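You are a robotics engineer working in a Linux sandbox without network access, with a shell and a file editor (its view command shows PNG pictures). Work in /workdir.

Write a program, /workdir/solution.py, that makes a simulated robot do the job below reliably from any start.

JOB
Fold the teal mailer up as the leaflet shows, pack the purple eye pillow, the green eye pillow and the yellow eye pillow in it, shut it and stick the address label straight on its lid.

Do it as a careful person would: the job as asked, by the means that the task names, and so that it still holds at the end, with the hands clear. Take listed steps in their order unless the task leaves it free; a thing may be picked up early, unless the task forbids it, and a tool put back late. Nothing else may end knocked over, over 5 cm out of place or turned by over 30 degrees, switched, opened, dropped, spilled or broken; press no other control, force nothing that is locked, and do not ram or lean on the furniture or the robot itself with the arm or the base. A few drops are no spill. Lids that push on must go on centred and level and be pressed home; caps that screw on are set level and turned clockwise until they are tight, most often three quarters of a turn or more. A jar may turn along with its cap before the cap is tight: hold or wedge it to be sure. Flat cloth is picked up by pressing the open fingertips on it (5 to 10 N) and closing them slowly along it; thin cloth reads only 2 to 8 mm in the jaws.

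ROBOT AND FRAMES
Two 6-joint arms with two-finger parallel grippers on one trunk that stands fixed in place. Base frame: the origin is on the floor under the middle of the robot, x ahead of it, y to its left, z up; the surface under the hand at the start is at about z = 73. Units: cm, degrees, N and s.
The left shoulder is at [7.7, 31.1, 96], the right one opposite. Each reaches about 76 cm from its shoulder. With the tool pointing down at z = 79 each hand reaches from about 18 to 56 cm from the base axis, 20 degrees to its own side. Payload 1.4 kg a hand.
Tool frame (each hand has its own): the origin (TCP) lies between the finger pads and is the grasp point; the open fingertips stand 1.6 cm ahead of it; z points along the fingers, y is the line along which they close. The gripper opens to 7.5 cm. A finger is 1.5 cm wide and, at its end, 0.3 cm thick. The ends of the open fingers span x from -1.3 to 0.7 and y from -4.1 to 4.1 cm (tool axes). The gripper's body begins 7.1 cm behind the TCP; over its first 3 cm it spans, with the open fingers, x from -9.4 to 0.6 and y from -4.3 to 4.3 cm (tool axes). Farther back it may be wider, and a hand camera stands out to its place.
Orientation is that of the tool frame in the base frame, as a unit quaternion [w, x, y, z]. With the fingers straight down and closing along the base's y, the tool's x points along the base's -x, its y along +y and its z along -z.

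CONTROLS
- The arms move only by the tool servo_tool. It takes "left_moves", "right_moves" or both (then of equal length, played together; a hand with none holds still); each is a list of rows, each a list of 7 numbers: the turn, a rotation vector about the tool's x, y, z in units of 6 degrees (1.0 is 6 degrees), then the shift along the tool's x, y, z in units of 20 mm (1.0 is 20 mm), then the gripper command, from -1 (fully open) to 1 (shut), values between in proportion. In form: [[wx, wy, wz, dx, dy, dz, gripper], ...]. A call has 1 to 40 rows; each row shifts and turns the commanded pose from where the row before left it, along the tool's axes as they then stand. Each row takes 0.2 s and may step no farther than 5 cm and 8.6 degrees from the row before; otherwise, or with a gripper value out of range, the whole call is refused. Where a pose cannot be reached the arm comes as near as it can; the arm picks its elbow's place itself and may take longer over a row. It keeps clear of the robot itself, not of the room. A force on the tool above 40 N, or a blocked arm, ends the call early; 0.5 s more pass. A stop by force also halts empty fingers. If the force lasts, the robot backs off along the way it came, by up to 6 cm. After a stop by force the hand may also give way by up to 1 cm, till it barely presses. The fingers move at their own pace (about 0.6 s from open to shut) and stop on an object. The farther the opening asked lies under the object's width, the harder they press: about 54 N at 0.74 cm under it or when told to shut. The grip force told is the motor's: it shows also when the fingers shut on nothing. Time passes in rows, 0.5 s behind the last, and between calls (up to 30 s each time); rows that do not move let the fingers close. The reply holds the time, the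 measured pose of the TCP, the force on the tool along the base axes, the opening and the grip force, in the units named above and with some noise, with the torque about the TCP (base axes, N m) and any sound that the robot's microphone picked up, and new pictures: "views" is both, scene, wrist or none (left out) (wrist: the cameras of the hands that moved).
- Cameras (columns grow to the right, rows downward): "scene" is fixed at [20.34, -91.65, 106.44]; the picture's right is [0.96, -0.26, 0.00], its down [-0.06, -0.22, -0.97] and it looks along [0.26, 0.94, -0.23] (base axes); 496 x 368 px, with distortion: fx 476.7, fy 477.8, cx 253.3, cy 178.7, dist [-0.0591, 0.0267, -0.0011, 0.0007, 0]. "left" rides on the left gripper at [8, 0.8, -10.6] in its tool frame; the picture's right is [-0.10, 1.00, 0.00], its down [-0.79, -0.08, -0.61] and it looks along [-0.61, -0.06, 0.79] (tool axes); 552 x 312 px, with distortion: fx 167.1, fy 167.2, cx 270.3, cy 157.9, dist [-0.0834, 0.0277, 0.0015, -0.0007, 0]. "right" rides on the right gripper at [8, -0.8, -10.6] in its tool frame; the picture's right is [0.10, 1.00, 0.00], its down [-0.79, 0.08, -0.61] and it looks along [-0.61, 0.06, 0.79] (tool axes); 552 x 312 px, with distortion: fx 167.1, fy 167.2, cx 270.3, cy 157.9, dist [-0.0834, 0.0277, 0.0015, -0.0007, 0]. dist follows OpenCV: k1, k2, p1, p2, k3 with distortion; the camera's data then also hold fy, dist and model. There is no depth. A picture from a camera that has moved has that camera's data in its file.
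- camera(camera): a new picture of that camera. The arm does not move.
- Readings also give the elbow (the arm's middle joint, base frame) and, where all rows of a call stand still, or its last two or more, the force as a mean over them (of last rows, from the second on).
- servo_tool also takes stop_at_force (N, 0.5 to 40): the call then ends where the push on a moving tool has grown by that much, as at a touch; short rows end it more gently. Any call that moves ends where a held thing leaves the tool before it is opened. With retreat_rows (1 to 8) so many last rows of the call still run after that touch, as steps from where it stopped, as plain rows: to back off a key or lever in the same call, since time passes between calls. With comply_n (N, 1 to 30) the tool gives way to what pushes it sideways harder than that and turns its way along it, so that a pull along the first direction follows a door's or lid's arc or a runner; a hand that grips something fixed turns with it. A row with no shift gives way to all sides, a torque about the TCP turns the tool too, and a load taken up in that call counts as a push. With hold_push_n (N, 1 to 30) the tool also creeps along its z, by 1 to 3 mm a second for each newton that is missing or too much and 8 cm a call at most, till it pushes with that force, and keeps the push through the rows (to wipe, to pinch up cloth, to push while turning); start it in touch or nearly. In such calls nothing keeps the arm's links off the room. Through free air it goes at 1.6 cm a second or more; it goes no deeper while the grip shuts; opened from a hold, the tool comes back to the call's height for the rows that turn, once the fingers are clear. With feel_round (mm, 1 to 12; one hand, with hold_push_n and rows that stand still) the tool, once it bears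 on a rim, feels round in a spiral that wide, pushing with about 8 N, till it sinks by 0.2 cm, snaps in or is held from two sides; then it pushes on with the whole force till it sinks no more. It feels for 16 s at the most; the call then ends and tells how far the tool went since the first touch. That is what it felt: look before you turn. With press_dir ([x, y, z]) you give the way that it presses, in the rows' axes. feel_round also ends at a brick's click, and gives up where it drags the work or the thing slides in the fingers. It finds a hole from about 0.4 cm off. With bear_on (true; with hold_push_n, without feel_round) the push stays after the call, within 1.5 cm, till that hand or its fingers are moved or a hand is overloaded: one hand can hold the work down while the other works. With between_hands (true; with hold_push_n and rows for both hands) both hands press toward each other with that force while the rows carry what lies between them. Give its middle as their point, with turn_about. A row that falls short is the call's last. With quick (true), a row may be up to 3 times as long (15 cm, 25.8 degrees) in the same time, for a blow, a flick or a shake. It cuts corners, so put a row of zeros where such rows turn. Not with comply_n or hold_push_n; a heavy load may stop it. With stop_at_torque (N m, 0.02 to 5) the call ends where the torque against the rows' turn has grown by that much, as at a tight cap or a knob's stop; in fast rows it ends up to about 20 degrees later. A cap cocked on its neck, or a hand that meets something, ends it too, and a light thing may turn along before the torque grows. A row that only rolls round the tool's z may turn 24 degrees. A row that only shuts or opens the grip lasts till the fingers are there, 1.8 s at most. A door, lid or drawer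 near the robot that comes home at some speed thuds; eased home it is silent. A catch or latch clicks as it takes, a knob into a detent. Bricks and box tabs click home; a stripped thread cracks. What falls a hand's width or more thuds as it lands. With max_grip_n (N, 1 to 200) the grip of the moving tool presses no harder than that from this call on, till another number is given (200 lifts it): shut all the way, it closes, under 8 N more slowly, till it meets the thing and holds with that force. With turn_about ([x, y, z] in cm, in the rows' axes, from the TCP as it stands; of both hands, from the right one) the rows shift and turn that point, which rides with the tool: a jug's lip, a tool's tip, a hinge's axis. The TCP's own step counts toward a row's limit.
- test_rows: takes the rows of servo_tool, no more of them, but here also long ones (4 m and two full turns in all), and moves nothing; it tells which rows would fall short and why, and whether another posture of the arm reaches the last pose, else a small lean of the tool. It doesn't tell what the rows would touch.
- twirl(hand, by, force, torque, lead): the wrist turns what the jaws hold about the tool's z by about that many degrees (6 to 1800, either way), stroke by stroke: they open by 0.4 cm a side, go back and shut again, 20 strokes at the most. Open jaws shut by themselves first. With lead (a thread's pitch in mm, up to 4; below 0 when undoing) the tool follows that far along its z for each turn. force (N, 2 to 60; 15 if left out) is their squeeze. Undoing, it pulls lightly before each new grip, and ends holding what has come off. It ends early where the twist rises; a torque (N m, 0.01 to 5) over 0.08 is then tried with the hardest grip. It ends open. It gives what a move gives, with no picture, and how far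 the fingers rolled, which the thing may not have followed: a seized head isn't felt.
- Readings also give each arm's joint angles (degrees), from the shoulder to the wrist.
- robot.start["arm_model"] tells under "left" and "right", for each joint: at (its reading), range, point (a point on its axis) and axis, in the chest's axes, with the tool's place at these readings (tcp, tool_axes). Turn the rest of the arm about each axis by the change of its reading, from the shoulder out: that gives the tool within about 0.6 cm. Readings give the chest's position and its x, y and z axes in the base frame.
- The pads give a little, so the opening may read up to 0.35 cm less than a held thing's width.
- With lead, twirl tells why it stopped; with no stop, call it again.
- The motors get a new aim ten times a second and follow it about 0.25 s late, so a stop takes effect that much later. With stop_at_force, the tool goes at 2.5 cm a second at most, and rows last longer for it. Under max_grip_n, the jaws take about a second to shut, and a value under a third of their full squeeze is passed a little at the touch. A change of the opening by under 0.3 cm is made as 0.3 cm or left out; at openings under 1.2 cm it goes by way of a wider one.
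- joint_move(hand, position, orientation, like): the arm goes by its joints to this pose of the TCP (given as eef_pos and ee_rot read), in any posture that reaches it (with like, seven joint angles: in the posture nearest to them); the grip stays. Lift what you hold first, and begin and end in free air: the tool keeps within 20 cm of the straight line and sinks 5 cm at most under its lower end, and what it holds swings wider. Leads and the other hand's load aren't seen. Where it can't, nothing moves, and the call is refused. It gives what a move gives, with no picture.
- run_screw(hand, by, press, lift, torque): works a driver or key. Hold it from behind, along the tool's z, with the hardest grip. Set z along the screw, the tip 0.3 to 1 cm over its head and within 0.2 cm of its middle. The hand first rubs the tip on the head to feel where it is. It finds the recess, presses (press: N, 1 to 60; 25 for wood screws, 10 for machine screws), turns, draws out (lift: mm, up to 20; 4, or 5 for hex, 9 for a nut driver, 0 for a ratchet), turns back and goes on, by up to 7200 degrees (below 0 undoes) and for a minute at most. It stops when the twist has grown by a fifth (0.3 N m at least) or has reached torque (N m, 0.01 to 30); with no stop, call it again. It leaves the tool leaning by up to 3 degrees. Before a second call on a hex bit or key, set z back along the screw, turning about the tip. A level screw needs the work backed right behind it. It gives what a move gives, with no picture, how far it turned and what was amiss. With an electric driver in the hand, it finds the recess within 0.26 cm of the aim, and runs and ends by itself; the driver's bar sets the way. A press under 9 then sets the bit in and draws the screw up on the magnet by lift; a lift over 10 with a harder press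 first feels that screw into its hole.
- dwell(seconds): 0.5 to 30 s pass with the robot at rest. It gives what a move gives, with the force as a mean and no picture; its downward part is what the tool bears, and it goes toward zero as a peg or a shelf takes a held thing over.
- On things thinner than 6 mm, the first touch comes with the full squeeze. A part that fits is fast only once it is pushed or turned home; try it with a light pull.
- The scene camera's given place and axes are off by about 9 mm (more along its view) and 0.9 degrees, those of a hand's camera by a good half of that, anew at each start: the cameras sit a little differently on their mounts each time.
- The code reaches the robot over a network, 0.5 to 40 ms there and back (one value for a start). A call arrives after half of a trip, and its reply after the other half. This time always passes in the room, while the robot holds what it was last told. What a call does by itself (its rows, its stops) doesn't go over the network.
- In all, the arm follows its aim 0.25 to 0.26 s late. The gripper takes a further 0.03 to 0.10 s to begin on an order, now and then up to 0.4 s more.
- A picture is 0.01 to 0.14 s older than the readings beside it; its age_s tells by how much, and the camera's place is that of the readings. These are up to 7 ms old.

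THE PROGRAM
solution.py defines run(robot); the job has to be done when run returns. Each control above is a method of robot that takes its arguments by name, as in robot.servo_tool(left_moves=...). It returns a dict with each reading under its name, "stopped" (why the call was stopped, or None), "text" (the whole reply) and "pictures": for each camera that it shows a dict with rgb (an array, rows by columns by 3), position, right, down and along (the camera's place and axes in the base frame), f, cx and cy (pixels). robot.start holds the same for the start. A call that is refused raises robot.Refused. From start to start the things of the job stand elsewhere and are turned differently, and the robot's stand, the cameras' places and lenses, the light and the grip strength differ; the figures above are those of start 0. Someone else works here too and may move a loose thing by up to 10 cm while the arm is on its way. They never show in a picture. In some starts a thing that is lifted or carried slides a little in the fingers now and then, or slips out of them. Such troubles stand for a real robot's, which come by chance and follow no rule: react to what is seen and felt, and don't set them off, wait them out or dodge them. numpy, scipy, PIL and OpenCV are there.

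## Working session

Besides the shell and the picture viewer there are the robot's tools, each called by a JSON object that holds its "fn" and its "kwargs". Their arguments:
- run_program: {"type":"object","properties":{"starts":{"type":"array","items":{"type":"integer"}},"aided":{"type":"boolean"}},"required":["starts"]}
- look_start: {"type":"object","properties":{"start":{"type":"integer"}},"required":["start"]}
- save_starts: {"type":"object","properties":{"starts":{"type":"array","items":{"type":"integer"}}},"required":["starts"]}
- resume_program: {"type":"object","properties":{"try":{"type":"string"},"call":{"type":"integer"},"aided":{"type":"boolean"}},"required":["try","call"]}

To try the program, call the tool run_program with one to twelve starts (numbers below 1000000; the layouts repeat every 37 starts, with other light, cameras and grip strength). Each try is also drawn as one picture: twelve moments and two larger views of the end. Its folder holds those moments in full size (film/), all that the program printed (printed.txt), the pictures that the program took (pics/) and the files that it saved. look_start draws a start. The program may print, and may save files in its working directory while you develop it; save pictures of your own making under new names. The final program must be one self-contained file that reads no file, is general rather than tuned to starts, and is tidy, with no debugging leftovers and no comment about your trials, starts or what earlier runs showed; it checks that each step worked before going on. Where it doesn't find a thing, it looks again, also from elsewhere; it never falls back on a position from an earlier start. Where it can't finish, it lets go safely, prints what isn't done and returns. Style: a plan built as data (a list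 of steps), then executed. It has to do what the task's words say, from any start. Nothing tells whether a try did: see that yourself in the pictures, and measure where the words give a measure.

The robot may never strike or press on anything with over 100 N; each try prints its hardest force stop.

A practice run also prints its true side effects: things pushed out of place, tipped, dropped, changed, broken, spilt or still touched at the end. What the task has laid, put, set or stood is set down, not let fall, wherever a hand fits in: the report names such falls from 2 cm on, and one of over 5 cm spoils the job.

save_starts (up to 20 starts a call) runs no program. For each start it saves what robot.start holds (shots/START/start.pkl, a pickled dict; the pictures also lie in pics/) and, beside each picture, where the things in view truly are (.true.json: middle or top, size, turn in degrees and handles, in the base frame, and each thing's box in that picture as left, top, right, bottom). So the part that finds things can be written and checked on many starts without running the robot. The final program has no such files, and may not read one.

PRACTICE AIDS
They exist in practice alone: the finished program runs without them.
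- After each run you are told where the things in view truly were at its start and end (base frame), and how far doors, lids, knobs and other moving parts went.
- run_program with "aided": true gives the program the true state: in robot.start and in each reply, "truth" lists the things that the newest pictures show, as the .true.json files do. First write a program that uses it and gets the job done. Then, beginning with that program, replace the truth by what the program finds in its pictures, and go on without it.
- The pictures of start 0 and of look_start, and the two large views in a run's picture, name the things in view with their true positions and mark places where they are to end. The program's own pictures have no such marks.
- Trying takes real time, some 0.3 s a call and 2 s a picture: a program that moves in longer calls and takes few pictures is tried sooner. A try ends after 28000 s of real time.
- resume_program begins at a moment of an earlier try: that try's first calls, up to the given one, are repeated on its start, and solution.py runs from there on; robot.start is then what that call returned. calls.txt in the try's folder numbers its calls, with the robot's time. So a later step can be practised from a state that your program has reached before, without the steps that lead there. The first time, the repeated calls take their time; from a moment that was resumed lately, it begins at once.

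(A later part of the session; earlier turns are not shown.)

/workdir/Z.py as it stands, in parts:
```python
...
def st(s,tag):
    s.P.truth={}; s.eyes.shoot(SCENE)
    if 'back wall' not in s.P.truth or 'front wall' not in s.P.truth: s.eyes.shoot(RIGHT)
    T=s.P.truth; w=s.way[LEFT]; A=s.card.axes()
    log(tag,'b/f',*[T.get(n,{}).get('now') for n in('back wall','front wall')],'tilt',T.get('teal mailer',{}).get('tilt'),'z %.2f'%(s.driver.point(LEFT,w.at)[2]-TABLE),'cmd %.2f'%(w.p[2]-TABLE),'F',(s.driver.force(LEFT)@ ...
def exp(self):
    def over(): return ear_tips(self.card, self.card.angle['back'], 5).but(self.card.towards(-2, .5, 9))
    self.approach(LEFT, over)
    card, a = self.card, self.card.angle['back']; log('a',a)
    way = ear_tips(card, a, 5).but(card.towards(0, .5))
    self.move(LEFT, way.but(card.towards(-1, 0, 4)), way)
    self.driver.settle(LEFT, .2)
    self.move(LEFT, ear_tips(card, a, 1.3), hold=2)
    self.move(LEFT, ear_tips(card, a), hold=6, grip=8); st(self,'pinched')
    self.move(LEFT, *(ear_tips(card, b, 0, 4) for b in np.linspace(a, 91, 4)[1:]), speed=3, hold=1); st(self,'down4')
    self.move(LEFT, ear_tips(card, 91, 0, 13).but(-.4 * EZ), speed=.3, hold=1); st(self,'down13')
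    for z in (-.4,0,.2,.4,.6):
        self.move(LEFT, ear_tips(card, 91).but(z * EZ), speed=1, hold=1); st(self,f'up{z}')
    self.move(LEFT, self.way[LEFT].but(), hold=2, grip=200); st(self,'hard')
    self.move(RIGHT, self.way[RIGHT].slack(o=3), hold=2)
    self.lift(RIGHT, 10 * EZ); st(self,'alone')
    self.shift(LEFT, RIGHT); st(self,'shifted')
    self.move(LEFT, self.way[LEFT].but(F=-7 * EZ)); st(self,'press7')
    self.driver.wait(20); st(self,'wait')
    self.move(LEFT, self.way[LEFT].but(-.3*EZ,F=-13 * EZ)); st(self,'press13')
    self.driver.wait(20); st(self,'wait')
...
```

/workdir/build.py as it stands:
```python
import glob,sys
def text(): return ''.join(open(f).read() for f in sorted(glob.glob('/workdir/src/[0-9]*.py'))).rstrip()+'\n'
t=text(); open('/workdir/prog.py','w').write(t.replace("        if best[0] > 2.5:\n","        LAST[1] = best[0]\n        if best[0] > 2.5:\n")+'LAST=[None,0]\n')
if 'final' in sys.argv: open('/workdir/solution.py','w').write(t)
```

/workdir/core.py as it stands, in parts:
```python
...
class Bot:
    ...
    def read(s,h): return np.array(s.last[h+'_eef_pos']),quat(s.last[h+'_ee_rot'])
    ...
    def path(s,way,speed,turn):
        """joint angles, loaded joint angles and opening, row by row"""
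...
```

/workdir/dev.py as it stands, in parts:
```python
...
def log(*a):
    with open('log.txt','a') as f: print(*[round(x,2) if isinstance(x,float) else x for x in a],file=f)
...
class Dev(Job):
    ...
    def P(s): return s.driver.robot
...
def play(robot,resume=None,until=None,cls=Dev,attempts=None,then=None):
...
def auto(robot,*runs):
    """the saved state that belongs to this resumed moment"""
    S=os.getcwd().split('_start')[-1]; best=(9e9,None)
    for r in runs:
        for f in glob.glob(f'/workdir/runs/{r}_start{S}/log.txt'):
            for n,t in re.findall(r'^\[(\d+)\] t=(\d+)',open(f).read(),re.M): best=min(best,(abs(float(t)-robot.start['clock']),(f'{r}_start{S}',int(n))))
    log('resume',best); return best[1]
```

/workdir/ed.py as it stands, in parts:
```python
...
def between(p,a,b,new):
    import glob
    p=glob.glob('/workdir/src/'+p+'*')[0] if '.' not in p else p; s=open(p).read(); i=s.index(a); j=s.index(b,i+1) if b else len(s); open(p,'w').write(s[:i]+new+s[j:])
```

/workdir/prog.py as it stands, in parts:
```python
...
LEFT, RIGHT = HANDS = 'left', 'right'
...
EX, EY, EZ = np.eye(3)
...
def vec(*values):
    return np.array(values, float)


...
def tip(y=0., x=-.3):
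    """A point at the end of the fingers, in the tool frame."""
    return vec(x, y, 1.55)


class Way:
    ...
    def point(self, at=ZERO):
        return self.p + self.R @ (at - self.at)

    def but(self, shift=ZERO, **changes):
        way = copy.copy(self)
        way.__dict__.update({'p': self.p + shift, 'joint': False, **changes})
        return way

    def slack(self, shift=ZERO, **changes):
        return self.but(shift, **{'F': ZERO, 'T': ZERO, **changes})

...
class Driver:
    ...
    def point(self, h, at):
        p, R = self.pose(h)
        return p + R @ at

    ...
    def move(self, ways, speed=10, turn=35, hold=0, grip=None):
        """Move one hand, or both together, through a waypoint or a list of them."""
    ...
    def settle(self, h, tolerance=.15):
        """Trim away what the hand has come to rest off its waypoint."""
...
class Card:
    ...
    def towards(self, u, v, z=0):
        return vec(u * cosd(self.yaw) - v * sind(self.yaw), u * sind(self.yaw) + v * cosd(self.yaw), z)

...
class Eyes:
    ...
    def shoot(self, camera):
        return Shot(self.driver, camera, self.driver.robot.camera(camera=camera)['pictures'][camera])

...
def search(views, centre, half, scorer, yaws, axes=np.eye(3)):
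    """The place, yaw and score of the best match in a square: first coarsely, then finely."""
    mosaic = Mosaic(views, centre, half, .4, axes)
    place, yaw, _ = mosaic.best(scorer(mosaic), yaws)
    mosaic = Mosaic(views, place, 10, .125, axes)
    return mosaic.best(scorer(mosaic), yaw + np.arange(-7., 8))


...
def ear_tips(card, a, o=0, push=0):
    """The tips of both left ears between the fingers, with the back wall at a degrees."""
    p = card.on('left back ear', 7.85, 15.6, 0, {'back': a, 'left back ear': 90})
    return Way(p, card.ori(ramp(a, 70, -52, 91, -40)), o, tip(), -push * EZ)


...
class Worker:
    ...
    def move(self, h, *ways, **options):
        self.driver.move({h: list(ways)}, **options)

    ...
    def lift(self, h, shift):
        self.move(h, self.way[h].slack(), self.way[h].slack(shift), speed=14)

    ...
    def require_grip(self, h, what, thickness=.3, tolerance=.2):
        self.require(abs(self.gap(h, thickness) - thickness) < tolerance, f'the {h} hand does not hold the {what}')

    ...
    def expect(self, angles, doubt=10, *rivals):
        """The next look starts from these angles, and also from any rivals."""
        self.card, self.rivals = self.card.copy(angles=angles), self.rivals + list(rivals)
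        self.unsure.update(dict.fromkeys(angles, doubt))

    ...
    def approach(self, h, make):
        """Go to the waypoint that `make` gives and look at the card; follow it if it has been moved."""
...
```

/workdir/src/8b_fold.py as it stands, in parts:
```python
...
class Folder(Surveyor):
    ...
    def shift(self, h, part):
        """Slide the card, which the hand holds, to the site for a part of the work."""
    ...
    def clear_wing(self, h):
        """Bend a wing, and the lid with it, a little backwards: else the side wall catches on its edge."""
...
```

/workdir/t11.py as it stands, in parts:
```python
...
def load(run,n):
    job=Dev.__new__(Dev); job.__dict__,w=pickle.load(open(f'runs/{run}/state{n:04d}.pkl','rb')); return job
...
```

{"fn": "resume_program", "kwargs": {"try": "124_start29", "call": 243, "aided": true}}

```text
start 29: the program ran to its end; ended at 446 s after 45 calls; force stops 1, the hardest at 40 N; side effects: order box left front ear is still touched; order box left back ear is still touched; picture: runs/126_start29/film.png
truly, at the start (base frame, cm): teal mailer middle [33.3, -7.6, 73.1], turned -70.0 degrees; eye pillow middle [29.7, 26.7, 73.9], turned -27.0 degrees; teal mailer inside top [33.7, -7.4, 73.3], turned -70.0 degrees; eye pillow middle [41.7, 24.5, 73.9], turned 10.0 degrees; eye pillow middle [53.7, 28.9, 73.9], turned -143.0 degrees; address label middle [51.4, -34.8, 80.5], turned -103.0 degrees; teal mailer left inner wall middle [26.0, 12.3, 73.1], turned to 0.0 degrees (shut 90.0, open 0.0); teal mailer left back ear middle [37.8, 8.5, 73.1], turned to 0.0 degrees (shut 90.0, open 0.0); teal mailer left wall top middle [27.2, 9.0, 73.1], turned to 0.0 degrees (shut 90.0, open 0.0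); teal mailer left outer wall middle [28.4, 5.7, 73.1], turned to 0.0 degrees (shut 90.0, open 0.0); teal mailer left lid wing middle [47.7, 10.7, 73.1], turned to 0.0 degrees (shut 90.0, open 0.0); teal mailer front wall middle [24.1, -11.0, 73.1], turned to 0.0 degrees (shut 90.0, open 0.0); teal mailer left front ear middle [19.5, 1.7, 73.1], turned to -0.0 degrees (shut 90.0, open 0.0); teal mailer right front ear middle [28.8, -23.6, 73.1], turned to -0.0 degrees (shut 90.0, open 0.0); foam insert middle [36.7, 43.5, 75.3], turned -89.0 degrees; teal mailer back wall middle [42.6, -4.1, 73.1], turned to -0.0 degrees (shut 90.0, open 0.0)
truly, at the end (base frame, cm): teal mailer middle [39.6, 1.0, 73.1], turned -87.0 degrees; eye pillow middle [35.0, 36.3, 73.9], turned 180.0 degrees; teal mailer inside top [40.0, 1.0, 73.3], turned -87.0 degrees; eye pillow middle [42.6, 36.7, 73.9], turned 0.0 degrees; eye pillow middle [52.2, 34.5, 74.8], turned 180.0 degrees; address label middle [51.4, -34.8, 80.5], turned -103.0 degrees; teal mailer left back ear middle [42.7, 11.8, 76.2], turned to 87.3 degrees (shut 90.0, open 0.0); teal mailer left outer wall middle [38.9, 15.0, 73.2], turned to 0.0 degrees (shut 90.0, open 0.0); teal mailer left front ear middle [35.2, 11.4, 76.5], turned to 86.8 degrees (shut 90.0, open 0.0); teal mailer left wall top middle [38.7, 18.6, 73.2], turned to 0.0 degrees (shut 90.0, open 0.0); teal mailer right front ear middle [33.4, -12.8, 76.3], turned to -0.1 degrees (shut 90.0, open 0.0); teal mailer left inner wall middle [38.6, 22.2, 73.2], turned to -0.1 degrees (shut 90.0, open 0.0); teal mailer left lid wing middle [44.6, 13.3, 86.2], turned to 12.8 degrees (shut 90.0, open 0.0); teal mailer back wall middle [46.2, 1.3, 76.4],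 turned to 91.5 degrees (shut 90.0, open 0.0); teal mailer front wall middle [32.7, 0.6, 76.4], turned to 86.3 degrees (shut 90.0, open 0.0); teal mailer right lid wing middle [46.4, -10.9, 86.3], turned to -0.9 degrees (shut 90.0, open 0.0)
truly, parts that move: teal mailer left inner wall turns from 90 (shut) to 0 (open) degrees: 0 at the start, -0.3 to 0 on the way, -0.1 at the end; teal mailer left back ear turns from 90 (shut) to 0 (open) degrees: 0 at the start, -29.7 to 153 on the way, 87.3 at the end; teal mailer left wall top turns from 90 (shut) to 0 (open) degrees: 0 at the start, -0.2 to 0.7 on the way, 0 at the end; teal mailer left outer wall turns from 90 (shut) to 0 (open) degrees: 0 at the start, 0 to 0.5 on the way, 0 at the end; teal mailer left lid wing turns from 90 (shut) to 0 (open) degrees: 0 at the start, 0 to 36.8 on the way, 12.8 at the end; teal mailer front wall turns from 90 (shut) to 0 (open) degrees: 0 at the start, 0 to 86.9 on the way, 86.3 at the end; teal mailer left front ear turns from 90 (shut) to 0 (open) degrees: -0 at the start, -0 to 164 on the way, 86.8 at the end; teal mailer right front ear turns from 90 (shut) to 0 (open) degrees: -0 at the start, -0.3 to 3.9 on the way, -0.1 at the end
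```

```bash
cd /workdir; cat runs/125_start18/log.txt runs/126_start29/log.txt | cut -c1-170
```

```text
resume (0.19999999999998863, ('124_start18', 216))
   look#0 l  299/7 [40.5  1.4 -0.3] err [-0.1 -0.2 -0.1]  front=86 Lfe=87(83) Lbe=84 Lw=10 
a 75.9
pinched b/f 75.3 86.5 tilt 0 z 2.57 cmd 2.56 F [-1.  1.  1.] o 0.27 8.3
down4 b/f 85.8 86.5 tilt 0 z 1.28 cmd 1.26 F [-1. -1.  5.] o 0.27 9.3
down13 b/f 91.9 86.9 tilt 0 z 0.35 cmd 0.86 F [ 0. -0. 13.] o 0.29 9.8
up-0.4 b/f 91.9 86.9 tilt 0 z 0.68 cmd 0.86 F [-1. -0.  3.] o 0.29 10.2
up0 b/f 91.8 86.8 tilt 0 z 0.76 cmd 1.26 F [-1.  0.  1.] o 0.29 9.5
up0.2 b/f 91.7 86.7 tilt 0 z 0.78 cmd 1.46 F [ 1. -1. -0.] o 0.29 9.4
up0.4 b/f 91.6 86.5 tilt 0 z 0.80 cmd 1.66 F [ 1. -1.  0.] o 0.29 9.5
up0.6 b/f 91.5 86.5 tilt 0 z 0.91 cmd 1.86 F [ 1. -1. -0.] o 0.29 9.9
hard b/f 91.5 86.5 tilt 0 z 0.91 cmd 1.86 F [ 1. -1. -0.] o 0.22 56.2
alone b/f 91.4 86.4 tilt 0 z 0.94 cmd 1.86 F [ 1. -0. -0.] o 0.22 55.8
shifted b/f 91.4 86.3 tilt 1 z 1.47 cmd 1.86 F [ 0. -1.  0.] o 0.22 55.6
press7 b/f 91.4 86.3 tilt 1 z 0.80 cmd 1.86 F [-0. -0.  3.] o 0.22 56.2
wait b/f 91.3 86.2 tilt 1 z 0.80 cmd 1.86 F [ 0. -1.  4.] o 0.22 56.1
press13 b/f 91.3 85.9 tilt 0 z 0.53 cmd 1.56 F [-0.  0. 12.] o 0.22 55.7
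wait b/f 91.4 86.1 tilt 0 z 0.51 cmd 1.56 F [-2. -0. 13.] o 0.22 55.3
resume (0.39999999999997726, ('124_start29', 243))
   look#0 l  246/17 [40.3 -4.3 -4.8] err [-0.  -0.1 -0.9]  front=86 Lfe=85 Lbe=80 Lw=13 
a 87.15
pinched b/f None 86.4 tilt 0 z 1.62 cmd 1.60 F [0. 0. 0.] o 0.27 9.7
down4 b/f None 86.4 tilt 0 z 1.15 cmd 1.26 F [-1. -0.  3.] o 0.27 9.1
down13 b/f None 86.9 tilt 0 z 0.52 cmd 0.86 F [-1. -0. 14.] o 0.27 10.1
up-0.4 b/f None 86.9 tilt 0 z 0.78 cmd 0.86 F [-2.  2.  2.] o 0.27 9.7
up0 b/f None 86.8 tilt 0 z 0.83 cmd 1.26 F [ 0. -0. -1.] o 0.27 10.0
up0.2 b/f None 86.7 tilt 0 z 0.86 cmd 1.46 F [ 1. -0. -2.] o 0.27 9.3
up0.4 b/f None 86.6 tilt 0 z 0.88 cmd 1.66 F [ 0. -1. -2.] o 0.27 10.5
up0.6 b/f None 86.4 tilt 0 z 0.99 cmd 1.86 F [ 1.  0. -4.] o 0.27 9.7
hard b/f None 86.4 tilt 0 z 1.01 cmd 1.86 F [ 2. -1. -3.] o 0.21 58.3
alone b/f 91.4 86.3 tilt 0 z 1.03 cmd 1.86 F [ 1. -0. -1.] o 0.21 58.0
shifted b/f 91.4 86.3 tilt 1 z 1.45 cmd 1.86 F [ 1. -0.  0.] o 0.21 58.0
press7 b/f 91.4 86.3 tilt 1 z 0.87 cmd 1.86 F [-0. -0.  4.] o 0.21 57.9
wait b/f 91.3 86.2 tilt 0 z 0.86 cmd 1.86 F [-1. -0.  2.] o 0.21 58.2
press13 b/f 91.4 86.1 tilt 0 z 0.65 cmd 1.56 F [-4.  2. 14.] o 0.21 57.9
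wait b/f 91.5 86.3 tilt 0 z 0.66 cmd 1.56 F [-3.  2. 15.] o 0.21 58.3
```

```bash
cd /workdir; python3 - <<'E'
s=open('Z.py').read()
a=s.index("    for z in (-.4,0"); b=s.index("    self.move(LEFT, self.way[LEFT].but(), hold=2, grip=200)")
s=s[:a]+'''    Z=lambda: self.driver.point(LEFT,tip())[2]
    low=Z()
    self.move(LEFT, ear_tips(card, 91, 0, -3), speed=1, hold=1); st(self,'pull')
    for _ in range(12):
        if Z()>low+1: break
        self.move(LEFT, self.way[LEFT].but(.15 * EZ), speed=1); st(self,'up')
'''+s[b:]
s=s.replace("self.move(RIGHT, self.way[RIGHT].slack(o=3), hold=2)","self.move(LEFT, self.way[LEFT].slack((Z()-self.way[LEFT].p[2]-.1)*EZ)); st(self,'slack')\n    self.move(RIGHT, self.way[RIGHT].slack(o=3), hold=2)")
s=s.replace("    if 'back wall' not in s.P.truth or 'front wall' not in s.P.truth: s.eyes.shoot(RIGHT)","    for c in (RIGHT,LEFT):\n        if 'back wall' not in s.P.truth or 'front wall' not in s.P.truth: s.eyes.shoot(c)")
open('Z.py','w').write(s)
E
cp Z.py solution.py
```

```text
(no output)
```

{"fn": "resume_program", "kwargs": {"try": "124_start18", "call": 216, "aided": true}}

```text
start 18: the program ran to its end; ended at 436 s after 46 calls; force stops 0; side effects: order box left front ear is still touched; order box left back ear is still touched; picture: runs/127_start18/film.png
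truly, at the start (base frame, cm): teal mailer middle [41.2, -0.6, 73.1], turned -89.0 degrees; eye pillow middle [31.9, 32.8, 73.9], turned -10.0 degrees; teal mailer inside top [41.6, -0.6, 73.3], turned -89.0 degrees; eye pillow middle [43.5, 34.4, 73.9], turned -6.0 degrees; eye pillow middle [63.4, 29.8, 73.9], turned -79.0 degrees; address label middle [48.9, -34.4, 80.5], turned -89.0 degrees; teal mailer left inner wall middle [40.9, 20.6, 73.1], turned to 0.0 degrees (shut 90.0, open 0.0); teal mailer left wall top middle [41.0, 17.1, 73.1], turned to 0.0 degrees (shut 90.0, open 0.0); teal mailer left outer wall middle [41.0, 13.5, 73.1], turned to 0.0 degrees (shut 90.0, open 0.0); teal mailer left front ear middle [31.3, 12.8, 73.1], turned to -0.0 degrees (shut 90.0, open 0.0); teal mailer left back ear middle [50.8, 13.0, 73.1], turned to 0.0 degrees (shut 90.0, open 0.0); tear bar middle [33.5, -58.0, 75.4], turned -90.0 degrees; guide rod middle [38.4, -58.0, 75.0], turned -90.0 degrees; bar holder middle [35.7, -58.0, 74.0], turned -90.0 degrees; teal mailer front wall middle [31.3, -0.7, 73.1], turned to 0.0 degrees (shut 90.0, open 0.0); label feeder middle [52.7, -34.4, 76.7], turned -89.0 degrees
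truly, at the end (base frame, cm): teal mailer middle [40.5, 10.4, 73.2], turned -88.0 degrees; eye pillow middle [35.2, 42.7, 73.9], turned -179.0 degrees; teal mailer inside top [40.9, 10.4, 73.3], turned -88.0 degrees; eye pillow middle [43.6, 43.1, 73.9], turned -179.0 degrees; eye pillow middle [52.3, 41.3, 73.9], turned -179.0 degrees; teal mailer left front ear middle [36.3, 20.9, 76.4], turned to 87.5 degrees (shut 90.0, open 0.0); teal mailer left outer wall middle [40.0, 24.5, 73.2], turned to 0.3 degrees (shut 90.0, open 0.0); teal mailer left back ear middle [43.7, 21.1, 76.2], turned to 87.7 degrees (shut 90.0, open 0.0); teal mailer left wall top middle [39.9, 28.1, 73.2], turned to 0.0 degrees (shut 90.0, open 0.0); teal mailer right front ear middle [34.3, -3.3, 76.3], turned to 0.7 degrees (shut 90.0, open 0.0); teal mailer left inner wall middle [39.7, 31.6, 73.2], turned to -0.1 degrees (shut 90.0, open 0.0); teal mailer front wall middle [33.7, 10.2, 76.4], turned to 87.1 degrees (shut 90.0, open 0.0); teal mailer back wall middle [47.1, 10.7, 76.4], turned to 91.1 degrees (shut 90.0, open 0.0); teal mailer left lid wing middle [46.0, 22.7, 86.3], turned to 9.5 degrees (shut 90.0, open 0.0); teal mailer right wall top middle [41.2, -7.3, 73.3], turned to 0.6 degrees (shut 90.0, open 0.0); teal mailer right lid wing middle [47.4, -1.5, 86.3], turned to -2.6 degrees (shut 90.0, open 0.0)
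truly, parts that move: teal mailer left inner wall turns from 90 (shut) to 0 (open) degrees: 0 at the start, -0.1 to 0 on the way, -0.1 at the end; teal mailer left wall top turns from 90 (shut) to 0 (open) degrees: 0 at the start, 0 to 0 on the way, 0 at the end; teal mailer left outer wall turns from 90 (shut) to 0 (open) degrees: 0 at the start, 0 to 0.3 on the way, 0.3 at the end; teal mailer left front ear turns from 90 (shut) to 0 (open) degrees: -0 at the start, -0 to 91.1 on the way, 87.5 at the end; teal mailer left back ear turns from 90 (shut) to 0 (open) degrees: 0 at the start, 0 to 91.1 on the way, 87.7 at the end; teal mailer front wall turns from 90 (shut) to 0 (open) degrees: 0 at the start, 0 to 87.1 on the way, 87.1 at the end; teal mailer right front ear turns from 90 (shut) to 0 (open) degrees: 0.7 at the start, 0.7 to 0.7 on the way, 0.7 at the end; teal mailer left lid wing turns from 90 (shut) to 0 (open) degrees: 9.5 at the start, 9.5 to 9.5 on the way, 9.5 at the end
```

```bash
cd /workdir; cat $(ls -d runs/* | tail -1)/log.txt | cut -c1-170
```

```text
resume (0.19999999999998863, ('124_start18', 216))
   look#0 l  299/6 [40.5  1.4 -0.3] err [-0.1 -0.2 -0.2]  front=86 Lfe=87(83) Lbe=84 Lw=10 Rbe=-13 
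a 75.92
pinched b/f 75.3 86.5 tilt 0 z 2.52 cmd 2.55 F [1. 1. 1.] o 0.26 10.0
down4 b/f 81.3 86.5 tilt 0 z 1.71 cmd 1.26 F [-2.  1.  3.] o 0.29 10.9
down13 b/f 91.9 86.9 tilt 0 z 0.30 cmd 0.86 F [-1. -1. 13.] o 0.29 7.8
pull b/f 91.7 86.7 tilt 0 z 0.91 cmd 1.26 F [ 2. -1. -2.] o 0.29 8.3
up b/f 91.6 86.7 tilt 0 z 0.93 cmd 1.41 F [ 1. -1. -1.] o 0.29 8.2
up b/f 91.6 86.6 tilt 0 z 0.99 cmd 1.56 F [ 2. -1. -4.] o 0.29 8.1
up b/f 91.4 86.6 tilt 1 z 1.07 cmd 1.71 F [ 1. -0. -3.] o 0.29 7.3
up b/f 91.2 86.5 tilt 1 z 1.15 cmd 1.86 F [ 3. -1. -5.] o 0.29 8.4
up b/f 91.0 86.5 tilt 1 z 1.22 cmd 2.01 F [ 1. -1. -5.] o 0.29 8.6
up b/f 90.8 86.5 tilt 1 z 1.28 cmd 2.16 F [ 1. -1. -3.] o 0.29 8.1
up b/f 90.7 86.5 tilt 1 z 1.35 cmd 2.31 F [ 1. -1. -4.] o 0.29 8.3
hard b/f 90.6 86.4 tilt 1 z 1.37 cmd 2.31 F [ 1. -2. -4.] o 0.22 55.4
slack b/f 90.6 86.5 tilt 1 z 1.00 cmd 1.27 F [-1. -0.  1.] o 0.22 55.7
alone b/f 90.6 86.4 tilt 1 z 1.01 cmd 1.27 F [-1.  0. -0.] o 0.22 56.6
shifted b/f 90.6 86.4 tilt 1 z 0.94 cmd 1.27 F [ 0. -1. -1.] o 0.22 55.9
press7 b/f 90.7 86.6 tilt 1 z 0.82 cmd 1.27 F [ 2. -1.  4.] o 0.22 56.1
wait b/f 90.8 86.7 tilt 0 z 0.74 cmd 1.27 F [ 1. -1.  6.] o 0.22 55.9
press13 b/f 91.0 86.9 tilt 0 z 0.49 cmd 0.97 F [-1. -0. 16.] o 0.22 56.1
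wait b/f 91.1 87.1 tilt 0 z 0.46 cmd 0.97 F [-1.  0. 15.] o 0.22 55.6
```

```bash
cd /workdir; cat > t16.py <<'E'
from dev import *
import dev
rows=[]
for d in sorted(glob.glob('runs/12[0-4]_start*')+glob.glob('runs/11[0-9]_start*')):
    if not os.path.exists(d+'/log.txt'): continue
    step=''
    for l in open(d+'/log.txt'):
        m=re.match(r'\[\d+\] t=\d+ (\S+) (\w+)',l)
        if m: step=m[2]
        m=re.search(r'look#(\d+)',l)
        if m and step in('hold_ears','tap_back'):
            L=pickle.load(open(f'{d}/look{int(m[1]):03d}.pkl','rb')); a=L['true'][1]; c=L['after']
            if step=='hold_ears': print(d[5:],m[1],'back %.1f'%c.angle['back'],a.get('back'),'lid %.1f'%c.angle['lid'],a.get('lid'),'tuck %.1f'%c.angle['tuck'],a.get('tuck'),'prior %.1f'%L['card'].angle['back'])
E
python3 t16.py; cat src/4_sight.py | sed -n 1,175p
```

```text
124_start15 82 back 76.5 None lid 0.5 None tuck 0.0 None prior 75.9
124_start15 122 back 74.9 None lid 1.2 None tuck 0.0 None prior 74.5
124_start15 156 back 75.4 None lid 1.3 None tuck 0.0 None prior 75.2
124_start18 74 back 75.8 None lid 1.2 None tuck 0.0 None prior 74.8
124_start18 114 back 75.7 None lid -0.8 None tuck 0.0 None prior 74.7
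124_start18 119 back 79.3 None lid -1.4 None tuck 0.0 None prior 75.7
124_start18 128 back 76.2 None lid -0.4 None tuck 0.0 None prior 74.6
124_start19 78 back 75.2 None lid 0.9 None tuck 0.0 None prior 74.7
124_start21 85 back 77.0 None lid -0.5 None tuck 0.0 None prior 76.1
124_start22 94 back 83.1 None lid -3.5 None tuck 0.0 None prior 82.7
124_start22 136 back 82.9 None lid -3.6 None tuck 0.0 None prior 83.1
124_start22 168 back 74.9 None lid -3.5 None tuck 0.0 None prior 73.8
124_start24 85 back 74.8 None lid 1.5 None tuck 0.0 None prior 74.4
124_start25 80 back 75.0 None lid -0.6 None tuck 0.0 None prior 74.2
124_start28 99 back 74.1 None lid 2.0 None tuck 0.0 None prior 74.1
124_start29 83 back 87.1 None lid -0.7 None tuck 0.0 None prior 86.7
124_start29 123 back 86.4 None lid 0.9 None tuck 0.0 None prior 85.5
124_start29 159 back 86.8 None lid 0.4 None tuck 0.0 None prior 85.9
124_start31 85 back 74.3 None lid 3.2 None tuck 0.0 None prior 74.7
124_start90 86 back 74.6 None lid 1.3 None tuck 0.0 None prior 73.9
124_start94 81 back 74.2 None lid 0.7 None tuck 0.0 None prior 73.2
# ---------------------------------------------------------------- seeing the mailer

def sample(image, pixels):
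    x, y = np.float32(np.moveaxis(pixels, -1, 0))
    return cv2.remap(image, x, y, cv2.INTER_LINEAR, borderMode=cv2.BORDER_REPLICATE)


def tealness(rgb):
    return (np.minimum(rgb[..., 1], 1.15 * rgb[..., 2]) - rgb[..., 0]) / (rgb.mean(-1) + 15)


def pose_spread(shift, turn):
    return np.diag(np.repeat([shift, turn], 3) ** 2.)


class View:
    """A picture, its camera's pose, the covariance of that pose and the balls of the robot that may hide things."""

    def __init__(self, picture, p, R, covariance, balls):
        self.rgb = cv2.GaussianBlur(np.float32(picture['rgb']), (0, 0), .5)
        self.focus, self.middle = vec(picture['f'], picture['fy']), vec(picture['cx'], picture['cy'])
        self.distortion, self.size = vec(*picture['dist']), vec(*self.rgb.shape[1::-1])
        self.p, self.R, self.covariance, self.balls = p, R, covariance, balls
        self.coarse = None

    def moved(self, error):
        view = copy.copy(self)
        view.p, view.R = self.p + error[:3], from_rotvec(np.radians(error[3:])) @ self.R
        view.coarse = None
        return view

    def project(self, points):
        X = (points - self.p) @ self.R
        x, y = np.moveaxis(X[..., :2] / np.maximum(X[..., 2:], .01), -1, 0)
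        r, (k1, k2, p1, p2, k3) = np.minimum(x * x + y * y, 6), self.distortion
        scale = 1 + r * (k1 + r * (k2 + r * k3))
        return np.stack([x * scale + 2 * p1 * x * y + p2 * (r + 2 * x * x),
                         y * scale + p1 * (r + 2 * y * y) + 2 * p2 * x * y], -1) * self.focus + self.middle

    def rays(self, pixels):
        plane = (np.reshape(pixels, (-1, 1, 2)) - self.middle) / self.focus
        plane = cv2.undistortPointsIter(plane, np.eye(3), self.distortion, None, None, (3, 40, 1e-9))[:, 0]
        return unit(np.c_[plane, np.ones(len(plane))]) @ self.R.T

    def hidden(self, rays, distance):
        """Whether the robot stands in these rays before that distance."""
        centres, radii, distance = self.balls[0] - self.p, self.balls[1] + .4, np.reshape(distance, (-1, 1))
        along = rays @ centres.T
        near = (along > 0) & (norm(centres) ** 2 - along ** 2 < radii ** 2) & (norm(centres) > radii + 2.5)
        at_shelf = self.p + rays * np.maximum((83.4 - self.p[2]) / np.minimum(rays[:, 2:], -1e-3), 0)
        return (near & (along - radii < distance)).any(1) | (at_shelf[:, 0] < 17.5) & (abs(at_shelf[:, 1]) < 42)

    def shows(self, points):
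        pixels = self.project(points)
        inside = ((pixels > 4) & (pixels < self.size - 5)).all(-1) & ((points - self.p) @ self.R[:, 2] > 4)
        inside[inside] = ~self.hidden(unit(points[inside] - self.p), norm(points[inside] - self.p))
        return inside

    def evidence(self):
        """A coarse fan of rays, each with +1 if it shows teal, -1 if it shows something else, 0 if unknown."""
        if self.coarse is None:
            step = 3 if self.focus[0] > 250 else 4
            pixels = np.mgrid[2:self.size[0] - 2:step, 2:self.size[1] - 2:step].transpose(1, 2, 0)
            rgb, rays = sample(self.rgb, pixels).reshape(-1, 3), self.rays(pixels)
            vote = np.clip((tealness(rgb) - .14) / .12, -1, 1)
            vote[(rgb.min(1) > 235) | (rgb.max(1) < 14) | self.hidden(rays, 999) & (vote < .99)] = 0
            self.coarse = rays[vote != 0], vote[vote != 0]
        return self.coarse


def pierced(corners, eye, rays):
    """For each ray from the eye, which of the panels it passes through."""
    spokes = corners - eye
    fences = np.cross(spokes, np.roll(spokes, -1, 1))
    fences *= np.sign((fences.sum(1) * spokes.mean(1)).sum(-1))[:, None, None]
    inside = np.float32(fences.reshape(-1, 3)) @ np.float32(rays.T) >= 0
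    return inside.reshape(len(corners), 8, -1).all(1).T


def depth(corners, normals, eye, rays):
    """How far each ray runs to the card, and the panel that it meets."""
    reach = ((corners[:, 0] - eye) * normals).sum(1) / (rays @ normals.T + 1e-9)
    reach = np.where(pierced(corners, eye, rays), reach, np.inf)
    return reach.min(1), reach.argmin(1)


class Cover:
    """Scores how well a card covers what is teal around a place, and nothing else."""

    def __init__(self, views, around, radius):
        self.fans = []
        for view in views:
            rays, votes = view.evidence()
            near = norm(np.cross(rays, around - view.p)) < radius
            self.fans.append((view.p, rays[near], votes[near]))

    def score(self, card):
        corners = card.corners()
        return sum(votes @ pierced(corners, eye, rays).any(1) for eye, rays, votes in self.fans if len(rays))

    def best_place(self, card, step):
        start = card.place()
        found = minimize(lambda place: -self.score(card.copy(place)), start, method='Nelder-Mead',
                         options={'initial_simplex': start + np.r_[[ZERO], np.diag([step, step, 3 * step])],
                                  'xatol': .15, 'fatol': 5, 'maxfev': 90})
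        return card.copy(found.x)

    def best_angle(self, card, name, low, high):
        """The crease's angle by the outline; it stays as it is unless another is clearly better."""
        angles = np.r_[card.angle[name], np.arange(low, high, 4.)]
        scores = vec(*[self.score(card.copy(angles={name: a})) for a in angles])
        return angles[(scores - np.abs(angles - angles[0]) * .25 - 3 * (angles != angles[0])).argmax()]


def visible_edges(card, view):
    """The card's edges as a view should show them: pixel, normal, whether card lies beyond, and derivatives."""
    frames, corners = card.frames(), card.corners()
    R, t = (np.array(a) for a in zip(*frames.values()))
    points, out = t[EDGE_PANEL] + apply(R[EDGE_PANEL], EDGE_POINT), apply(R[EDGE_PANEL], EDGE_OUT)
    sight, normal = unit(points - view.p), R[EDGE_PANEL, :, 2]
    bent = np.abs(vec(*card.angle.values(), 90))[EDGE_CREASE] > 25
    keep = bent & view.shows(points)
    keep[keep] = depth(corners, R[..., 2], view.p, sight[keep])[0] > norm(points[keep] - view.p) - .25
    points, out, sight, normal, panel = (a[keep] for a in (points, out, sight, normal, EDGE_PANEL))
    facing, distance = (normal * sight).sum(1), norm(points - view.p)
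    across = unit(np.cross(np.cross(normal, out), sight))
    across *= np.sign((across * out).sum(1))[:, None]
    points = points - normal * (np.sign(facing) * np.where((out * sight).sum(1) < 0, .05, .12))[:, None]
    gap = np.maximum(.3, 2.5 * distance / view.focus[0])[:, None]
    beyond, met = depth(corners, R[..., 2], view.p, unit(points + gap * across - view.p))
    within = depth(corners, R[..., 2], view.p, unit(points - gap * across - view.p))[0]
    backed = np.isfinite(beyond)
    flush = backed & (np.abs((R[met, :, 2] * normal).sum(1)) > .9)
    keep = np.isfinite(within) & ~flush & (np.abs(facing) > .08)
    points, across, panel, backed, tangent = (a[keep] for a in (points, across, panel, backed, np.cross(normal, out)))
    pixels = view.project(points)
    slope = np.stack([view.project(points + 1e-3 * e) - pixels for e in np.eye(3)], -1) * 1e3
    normals = unit(apply(slope, tangent))[:, ::-1] * (1, -1)
    normals *= np.sign((normals * apply(slope, across)).sum(1))[:, None]
    gradient = apply(flip(slope), normals)

    def turning(about):
        return np.radians(np.cross(points - about, gradient))

    by_card = [gradient[:, 0], gradient[:, 1], turning(card.centre)[:, 2]]
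    for i, (name, (_, point, away, _)) in list(enumerate(PANELS.items()))[1:]:
        by_card.append(CARRIES[panel, i] * (turning(t[i] + R[i] @ vec(*point, 0)) @ R[i] @ vec(away[1], -away[0], 0)))
    return pixels, normals, backed, np.column_stack(by_card), -np.c_[gradient, turning(view.p)]


def find_edges(view, pixels, normals, backed, doubt):
    """How far along its normal each edge is found, whether it is, and whether it is lost in glare."""
    reach = int(min(3 * doubt.max(initial=0), 45)) + 6
    s = np.arange(-reach, reach + .1, .5)
    rgb = sample(view.rgb, pixels[:, None] + normals[:, None] * s[:, None])
    teal, shade = tealness(rgb), np.log(rgb[..., 1] + 12)
    inner, outer = np.minimum(teal[:, :-12], teal[:, 2:-10]), teal[:, 10:-2]
    rim = np.clip((teal[:, 4:-8] - teal[:, 8:-4]) / (np.abs(inner) + .3), 0, 2) * (outer < .5 * inner - .03)
    flutes = np.minimum(teal[:, :-12], teal[:, 12:]) - teal[:, 6:-6]
    fold = np.clip(np.maximum(np.abs(shade[:, 4:-8] - shade[:, 8:-4]), flutes) * 2, 0, 2)
    strength = np.where(backed[:, None], fold, rim) * (inner > .12)
    score = np.minimum(strength, .5 + .2 * strength) * np.exp(-.5 * (s[6:-6] / (1.5 * doubt[:, None] + 1.5)) ** 2)
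    rows, best = np.arange(len(pixels))[:, None], score.argmax(1)[:, None]
    mixed = np.where(backed[:, None], rgb[..., 1], rgb[..., 1] + rgb[..., 2] - 2 * rgb[..., 0])
    mixed = mixed[rows, best + 6 + np.arange(-4, 5)]
    share = np.clip((mixed - mixed[:, -1:]) / (mixed[:, :1] - mixed[:, -1:] + 1e-6), 0, 1)
    glare = rgb[:, 2 * reach - 4].min(1) > 225
    return s[best[:, 0] + 6] + (share.sum(1) - 4.5) * .5, score.max(1) > .15, glare


class Fit:
    """Fits the card's place and creases, and the poses of the cameras, to the edges in some views."""

    def __init__(self, card, views, spread):
        """spread: how far x, y, yaw and each crease may be off."""
```

```bash
cd /workdir; cat > e2.py <<'E'
from ed import *
between('8b','    def hold_ears(self):','    def clear_wing(self, h):','''    def draw_down(self, level):
        """Lower the left hand, against friction, until its fingertips are at this level; gives where they are."""
        for _ in range(5):
            high = self.driver.point(LEFT, tip())[2] - level
            if high < .07:
                break
            self.move(LEFT, self.way[LEFT].but(-min(high, .3) * EZ), speed=1, hold=1)
        return self.driver.point(LEFT, tip())

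    def hold_ears(self):
        """Pinch the tips of both left ears and draw them down: that holds both walls just short of upright."""
        def over():
            return ear_tips(self.card, self.card.angle['back'], 5).but(self.card.towards(-2, .5, 9))

        self.approach(LEFT, over)
        card, a = self.card, min(self.card.angle['back'], 87)
        way = ear_tips(card, a, 5).but(card.towards(0, .5))
        self.move(LEFT, way.but(card.towards(-1, 0, 4)), way)
        self.driver.settle(LEFT, .2)
        self.move(LEFT, ear_tips(card, a, 1.3), hold=2)
        self.move(LEFT, ear_tips(card, a), hold=6, grip=8)
        level = self.driver.point(LEFT, tip())[2] - .15 - .105 * (87 - a)
        self.move(LEFT, *(ear_tips(card, b, 0, 3) for b in np.linspace(a, 87, 4)[1:]), speed=3, hold=1)
        reached = self.draw_down(level)
        self.move(LEFT, self.way[LEFT].but(), hold=2, grip=200)
        self.require_grip(LEFT, 'ears', .4, .3)
        self.move(RIGHT, self.way[RIGHT].slack(o=3), hold=2)
        self.lift(RIGHT, 10 * EZ)
        self.move(LEFT, self.way[LEFT].slack(p=vec(*self.way[LEFT].p[:2], reached[2] + .5)))
        self.shift(LEFT, RIGHT)
        self.move(LEFT, self.way[LEFT].but(-.3 * EZ, F=-12 * EZ))
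        self.expect({'back': 87, 'front': 87, 'left back ear': 90, 'left front ear': 90}, 5)

''')
E
cat ed.py; PYTHONPATH=. python3 e2.py; python3 build.py; sed -n '/def hold_ears/,/def clear_wing/p' src/8b_fold.py | tail -8; cat > R.py <<'E'
import sys; sys.path.insert(0,'/workdir')
from dev import *
def run(robot): play(robot,resume=auto(robot,RUN),until=UNTIL,attempts=ATT)
E
(cat R.py; echo "RUN,UNTIL,ATT=124,6,1") > solution.py; cat src/8c_finish.py
```

```text
def sub(p,*pairs):
    import glob
    p=glob.glob('/workdir/src/'+p+'*')[0] if '.' not in p else p; s=open(p).read()
    for a,b in zip(pairs[::2],pairs[1::2]):
        assert a in s,(p,a); s=s.replace(a,b)
    open(p,'w').write(s)
def between(p,a,b,new):
    import glob
    p=glob.glob('/workdir/src/'+p+'*')[0] if '.' not in p else p; s=open(p).read(); i=s.index(a); j=s.index(b,i+1) if b else len(s); open(p,'w').write(s[:i]+new+s[j:])
        self.move(RIGHT, self.way[RIGHT].slack(o=3), hold=2)
        self.lift(RIGHT, 10 * EZ)
        self.move(LEFT, self.way[LEFT].slack(p=vec(*self.way[LEFT].p[:2], reached[2] + .5)))
        self.shift(LEFT, RIGHT)
        self.move(LEFT, self.way[LEFT].but(-.3 * EZ, F=-12 * EZ))
        self.expect({'back': 87, 'front': 87, 'left back ear': 90, 'left front ear': 90}, 5)

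    def clear_wing(self, h):
# ---------------------------------------------------------------- packing, shutting and labelling

class Job(Folder):
    def __init__(self, robot):
        super().__init__(robot)
        self.packed = []

    def pack(self, colour):
        """Lay a pillow on top of those in the tray, by way of a handier place if need be."""
        for _ in range(4):
            if colour in self.packed:
                return
            self.inspect(LEFT)
            if self.transfer(colour, [stacked(self.card, len(self.packed))], 20):
                self.see_pillow(colour)
                u, v, _ = (self.blocks[colour].centre - self.card.centre) @ self.card.axes()
                self.require(abs(u) < 4 and abs(v) < 5, f'the {colour} pillow is not in the tray')
                self.packed.append(colour)
                del self.blocks[colour]
                return
            spots = [spot for _, spot in self.parking(colour, balls_round(self.card.cloud(), 6))]
            self.transfer(colour, spots[:12:2], 55) or self.drag(colour)
        raise Trouble(f'the {colour} pillow cannot be gripped')

    def fold_tuck(self):
        if self.bent('tuck', 40):
            return
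        self.approach(LEFT, lambda: tuck_grip(self.card, 0, 3, 12))
        a = max(self.card.angle['tuck'], 0)
        self.move(LEFT, tuck_grip(self.card, a, 3, 12), tuck_grip(self.card, a, 3))
        self.driver.settle(LEFT, .2)
        self.move(LEFT, tuck_grip(self.card, a).slack(), hold=4, grip=200)
        self.require_grip(LEFT, 'tuck flap')
        self.move(LEFT, *(tuck_grip(self.card, b) for b in np.linspace(a, 104, 8)[1:]), turn=25, hold=2)
        self.move(LEFT, tuck_grip(self.card, 85), tuck_grip(self.card, 70), tuck_grip(self.card, 52).slack())
        self.move(LEFT, tuck_grip(self.card, 52, 2.5), tuck_grip(self.card, 52, 2.5, 13))
        self.check(LEFT, {'tuck': 51}, 38, doubt=6)

    def start_wing(self, h):
        """Bend a wing so far that a finger can go on to push it from outside."""
        name = f'{h} wing'
        if self.bent(name, 30):
            return
        self.approach(h, lambda: wing_grip(self.card, h, max(self.card.angle[name], 3), 3.5, 17.5))
        a = max(self.card.angle[name], 3)
        self.move(h, wing_grip(self.card, h, a, 3.5))
        self.move(h, wing_grip(self.card, h, a).slack(), hold=4, grip=20)
        self.require_grip(h, 'wing')
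        self.move(h, *(wing_grip(self.card, h, b) for b in np.linspace(15, 78, 5)), turn=25, hold=2)
        self.move(h, wing_grip(self.card, h, 37).slack())
        self.move(h, wing_grip(self.card, h, 37, 2.5), wing_grip(self.card, h, 37, 2.5, 17), grip=200)
        self.expect({name: 38}, 6)

    def fold_wing(self, h):
        """Push a wing flat against the lid and take both between the fingers, while the other hand bears the push."""
        g, held = OTHER[h], self.way[OTHER[h]]
        self.approach(h, lambda: beside_lid(self.card, h, self.card.angle['lid'], 1.7, 16.5))
        ways = [behind_wing(self.card, h, a, 37) for a in (37, 48, 60, 75, 90, 105, 120, 135, 150, 160)]
        bearing = [held.but(F=held.F - way.F, T=held.T - np.cross(way.p - held.p, way.F) / 100) for way in ways]
        self.driver.move({h: ways, g: bearing}, speed=5)
        self.driver.move({h: lid_grip(self.card, h, 0, 0), g: held}, hold=4)
        self.move(h, lid_grip(self.card, h, 0, 1.6 * (h == LEFT)), grip=200)
        self.expect({f'{h} wing': 172, 'lid': 0}, 2)
        self.require_grip(h, 'lid and its wing', .75, .35)

    def off_wing(self, h, a, gap):
        self.move(h, beside_lid(self.card, h, a, 2.1, 6.7), hold=1)
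        self.move(h, beside_lid(self.card, h, a, gap, 9.2), beside_lid(self.card, h, a, gap, 15), speed=5)
        self.expect({f'{h} wing': 98})

    def crease_lid(self):
        """Bend the lid forward, and slide the box to its last site on the way back."""
        self.move(LEFT, *(lid_grip(self.card, LEFT, a) for a in (0, 10, 20, 30, 45, 58)), turn=20, hold=2)
        self.require_grip(LEFT, 'lid and its wing', .75, .35)
        self.card = self.card.copy(self.sites['shut'])
        self.move(LEFT, lid_grip(self.card, LEFT, 37, .3), lid_grip(self.card, LEFT, 29, 0), speed=6, turn=20)
        self.off_wing(LEFT, 29, 3.4)
        self.check(LEFT, {'lid': 28}, 18, doubt=5)

    def bend_tuck(self):
        """The right hand pinches the tuck flap towards the lid, against the left hand behind the box."""
        def together(*stages, speed):
            ways = [straddle(card, *stage) for stage in stages]
            stops = [stop.but(F=-card.towards(1, 0) * max(way.F @ card.towards(1, 0) - .3, 0)) for way in ways]
            self.driver.move({LEFT: stops, RIGHT: ways}, speed=speed)

        def over():
            return straddle(self.card, self.card.angle['lid'], self.card.angle['tuck'], 3.9, -20, 7.5).slack(3 * EZ)

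        self.go(LEFT, backstop(self.card).but(self.card.towards(1.5, 0, 1)))
        self.approach(RIGHT, over)
        card, stop, a = self.card, backstop(self.card), self.card.angle['lid']
        self.move(LEFT, stop)
        self.move(RIGHT, over().but(-2.4 * EZ))
        for h in HANDS:
            self.driver.settle(h)
        together((max(a, 42), 56, 3.9, -20, 7.5), (max(a, 50), 62, 3.9, -20, 7.5), (55, 72, 3.8, -20, 7.5), speed=5)
        together((56, 85, 3.7, -22), (56, 100, 3.6, -24), (56, 117, 3.5, -24), speed=4)
        self.driver.move({LEFT: stop, RIGHT: self.way[RIGHT].slack(F=-1.5 * EZ)}, hold=2)
        self.expect({'lid': 53, 'tuck': 114}, 6, {'lid': a, 'tuck': 52})

    def lower_lid(self):
        """Turn the pinched lid down until the tuck flap has gone in behind the front wall."""
        for _ in range(5):
            self.require(self.look(RIGHT), 'the mailer is not in sight')
            self.require_bent('tuck', 102, 140)
            a = self.card.angle['lid']
            if a >= 70:
                return
            step, way = min(74 - a, 12), self.way[RIGHT]
            self.move(RIGHT, way.turned(self.card.at(6.65, 0, 6.66), rot(self.card.towards(0, -1), step)), speed=4,
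                      hold=2)
            self.expect({'lid': a + .8 * step, 'tuck': self.card.angle['tuck']}, 4)
        raise Trouble('the lid does not go down')

    def press_lid(self):
        """The front finger lets the tuck flap go and the rear one pushes the lid home."""
        card, way = self.card, self.way[RIGHT]
        side, hinge = -np.sign(way.at[1]), card.at(6.65, 0, 6.66)
        way = way.but(p=way.point(tip(side * way.o / 2)), o=6, at=tip(3 * side), F=-4 * EZ)
        self.move(RIGHT, way, hold=2)
        for a, tilt, push in ((80, -22, 4), (90, -5, 5)):
            p = way.turned(hinge, rot(card.towards(0, -1), a - card.angle['lid'])).p
            self.move(RIGHT, way.but(p=p, R=straddle(card, a, 90, 3, tilt).R, F=-push * EZ), speed=4)
        self.move(RIGHT, self.way[RIGHT].but(F=-15 * EZ), hold=3)
        self.lift(RIGHT, 8 * EZ)
        self.lift(LEFT, card.towards(1, 3, 7))
        self.expect({'tuck': 90, 'left wing': 90, 'right wing': 90}, 3, {'lid': 50, 'tuck': 55})
        self.check(RIGHT, {'lid': 90}, 64, doubt=8)

    def press_home(self):
        self.approach(RIGHT, lambda: on_label(self.card, -5, -15).but(6 * EZ))
        way = on_label(self.card.copy(angles={'lid': 90}), -5, -15)
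        self.move(RIGHT, way.but(F=-4 * EZ), way.but(F=-18 * EZ), speed=4, hold=3)
        self.lift(RIGHT, 9 * EZ)
        self.check(RIGHT, {'lid': 90}, 82, doubt=8)

    def see_label(self):
        """Look closely at the label on its feeder; tells whether it still lies where it was thought to."""
        before = self.blocks['label']
        now = find_label(self.views(RIGHT), before.centre, 15) or self.seek('label')
        self.blocks.update(label=now, feeder=feeder_under(now))
        return norm(now.centre - before.centre) < 1.5 and abs(now.yaw - before.yaw) < 8

    def take_label(self):
        def make(hold):
            label = self.blocks['label']
            return [label_grip(label, hold, 3).but(label.R @ shift) for shift in (vec(-5, 0, 2), ZERO)]

        def margin(hold):
            ways = *make(hold), laying(self.card, hold, 33, 3), laying(self.card, hold, 6)
            return min(8, *(Arm.margin(self.arm[RIGHT].solve(way.point(), way.R)) for way in ways))

        for _ in range(4):
            hold = max(map(label_hold, (0, 15, -15, 30, -30)), key=margin)
            self.go(RIGHT, make(hold)[0])
            if self.see_label():
                break
        (far, way), label = make(hold), self.blocks['label']
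        self.move(RIGHT, far.but(-2 * EZ), way)
        self.driver.settle(RIGHT)
        self.move(RIGHT, way.but(o=0), hold=4, grip=20)
        self.move(RIGHT, way.but(label.R @ vec(-.5, 0, 2), o=0), speed=3)
        self.move(RIGHT, way.but(label.R @ vec(-2, 0, 7), o=0), speed=6)
        self.held[RIGHT] = hold
        if not self.see_hold():
            self.go(RIGHT, far.but(3 * EZ, o=0))
            if find_label(self.views(RIGHT), label.centre, 5):
                del self.held[RIGHT]
                raise Trouble('the label has stayed on its feeder')

    def watch(self, point, axes):
        choice, _ = self.choose(LEFT, lambda *choice: [watching(point, axes, *choice)], (0, -8, -16, -24),
                                (0, -45, -90, 45, -135))
        self.go(LEFT, watching(point, axes, *choice))

    def see_hold(self):
        """Look how the label sits in the fingers, in which it may have slid; tells whether it was seen there."""
        self.go(RIGHT, showing(self.card))
        swing, along, across = self.held[RIGHT]
        p, R = self.driver.point(RIGHT, tip()), self.driver.pose(RIGHT)[1]
        axes = frame(-R[:, 1], x=R[:, 2]) @ rot(EY, 5)
        centre = p - axes @ rot(EZ, -swing) @ vec(along, across, 0)
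        self.watch(centre, axes)
        label = find_label(self.views(LEFT), centre, 8, axes)
        seen = label and norm(label.centre - centre) < 4.5 and abs(label.yaw + swing) < 40
        if seen:
            self.held[RIGHT] = -label.yaw, *((p - label.centre) @ axes @ label.R)[:2]
        return seen

    def lay_label(self):
        """The far end goes on first, and the left hand pins it while the right one lets go."""
        if RIGHT not in self.held:
            return
        self.approach(RIGHT, lambda: laying(self.card, self.held[RIGHT], 33, 3))
        card, hold = self.card, self.held[RIGHT]
        self.move(RIGHT, laying(card, hold, 33, 1.5))
        self.driver.settle(RIGHT)
        self.move(RIGHT, *(laying(card, hold, a) for a in (33, 25, 15, 6)), speed=3)
        self.tap_label(2.8)
        opened = self.way[RIGHT].but(.5 * EZ, o=1.4)
        del self.held[RIGHT]
        self.move(RIGHT, opened, hold=2)
        (away,), _ = self.choose(RIGHT, lambda away: [opened.but(card.towards(*away))],
                                 ((-5, 0, .5), (-4.3, -1, 1), (-3.6, -2, 1.5), (-3, -3, 2)))
        self.move(RIGHT, opened.but(card.towards(*away)), speed=3, grip=200)
        self.lift(RIGHT, card.towards(-2, -8, 6))
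        self.home(RIGHT)
        self.lift(LEFT, 2 * EZ)

    def tap_label(self, u):
        tilts, _ = self.choose(LEFT, lambda *tilts: [on_label(self.card, u, *tilts)], (0, 15, -15), (20, 0, 40),
                               (-30, -60, -90, 60))
        way = on_label(self.card, u, *tilts)
        self.go(LEFT, way.but(3 * EZ))
        self.move(LEFT, way.but(EZ), way, way.but(F=-8 * EZ))

    def press_label(self):
        for u in (0, -3):
            self.tap_label(u)
            self.lift(LEFT, 3 * EZ)

    def check_label(self):
        self.watch(on_lid(self.card, 0), self.card.axes())
        self.check(LEFT, {'lid': 90}, 82, doubt=4)
        label = find_label(self.views(LEFT), on_lid(self.card, 0), 10, self.card.axes())
        self.require(label, 'the label is not to be seen on the lid')
        self.require(abs(label.yaw) < 8 and norm(label.centre - on_lid(self.card, 0)) < 2.5, 'the label is askew')
```

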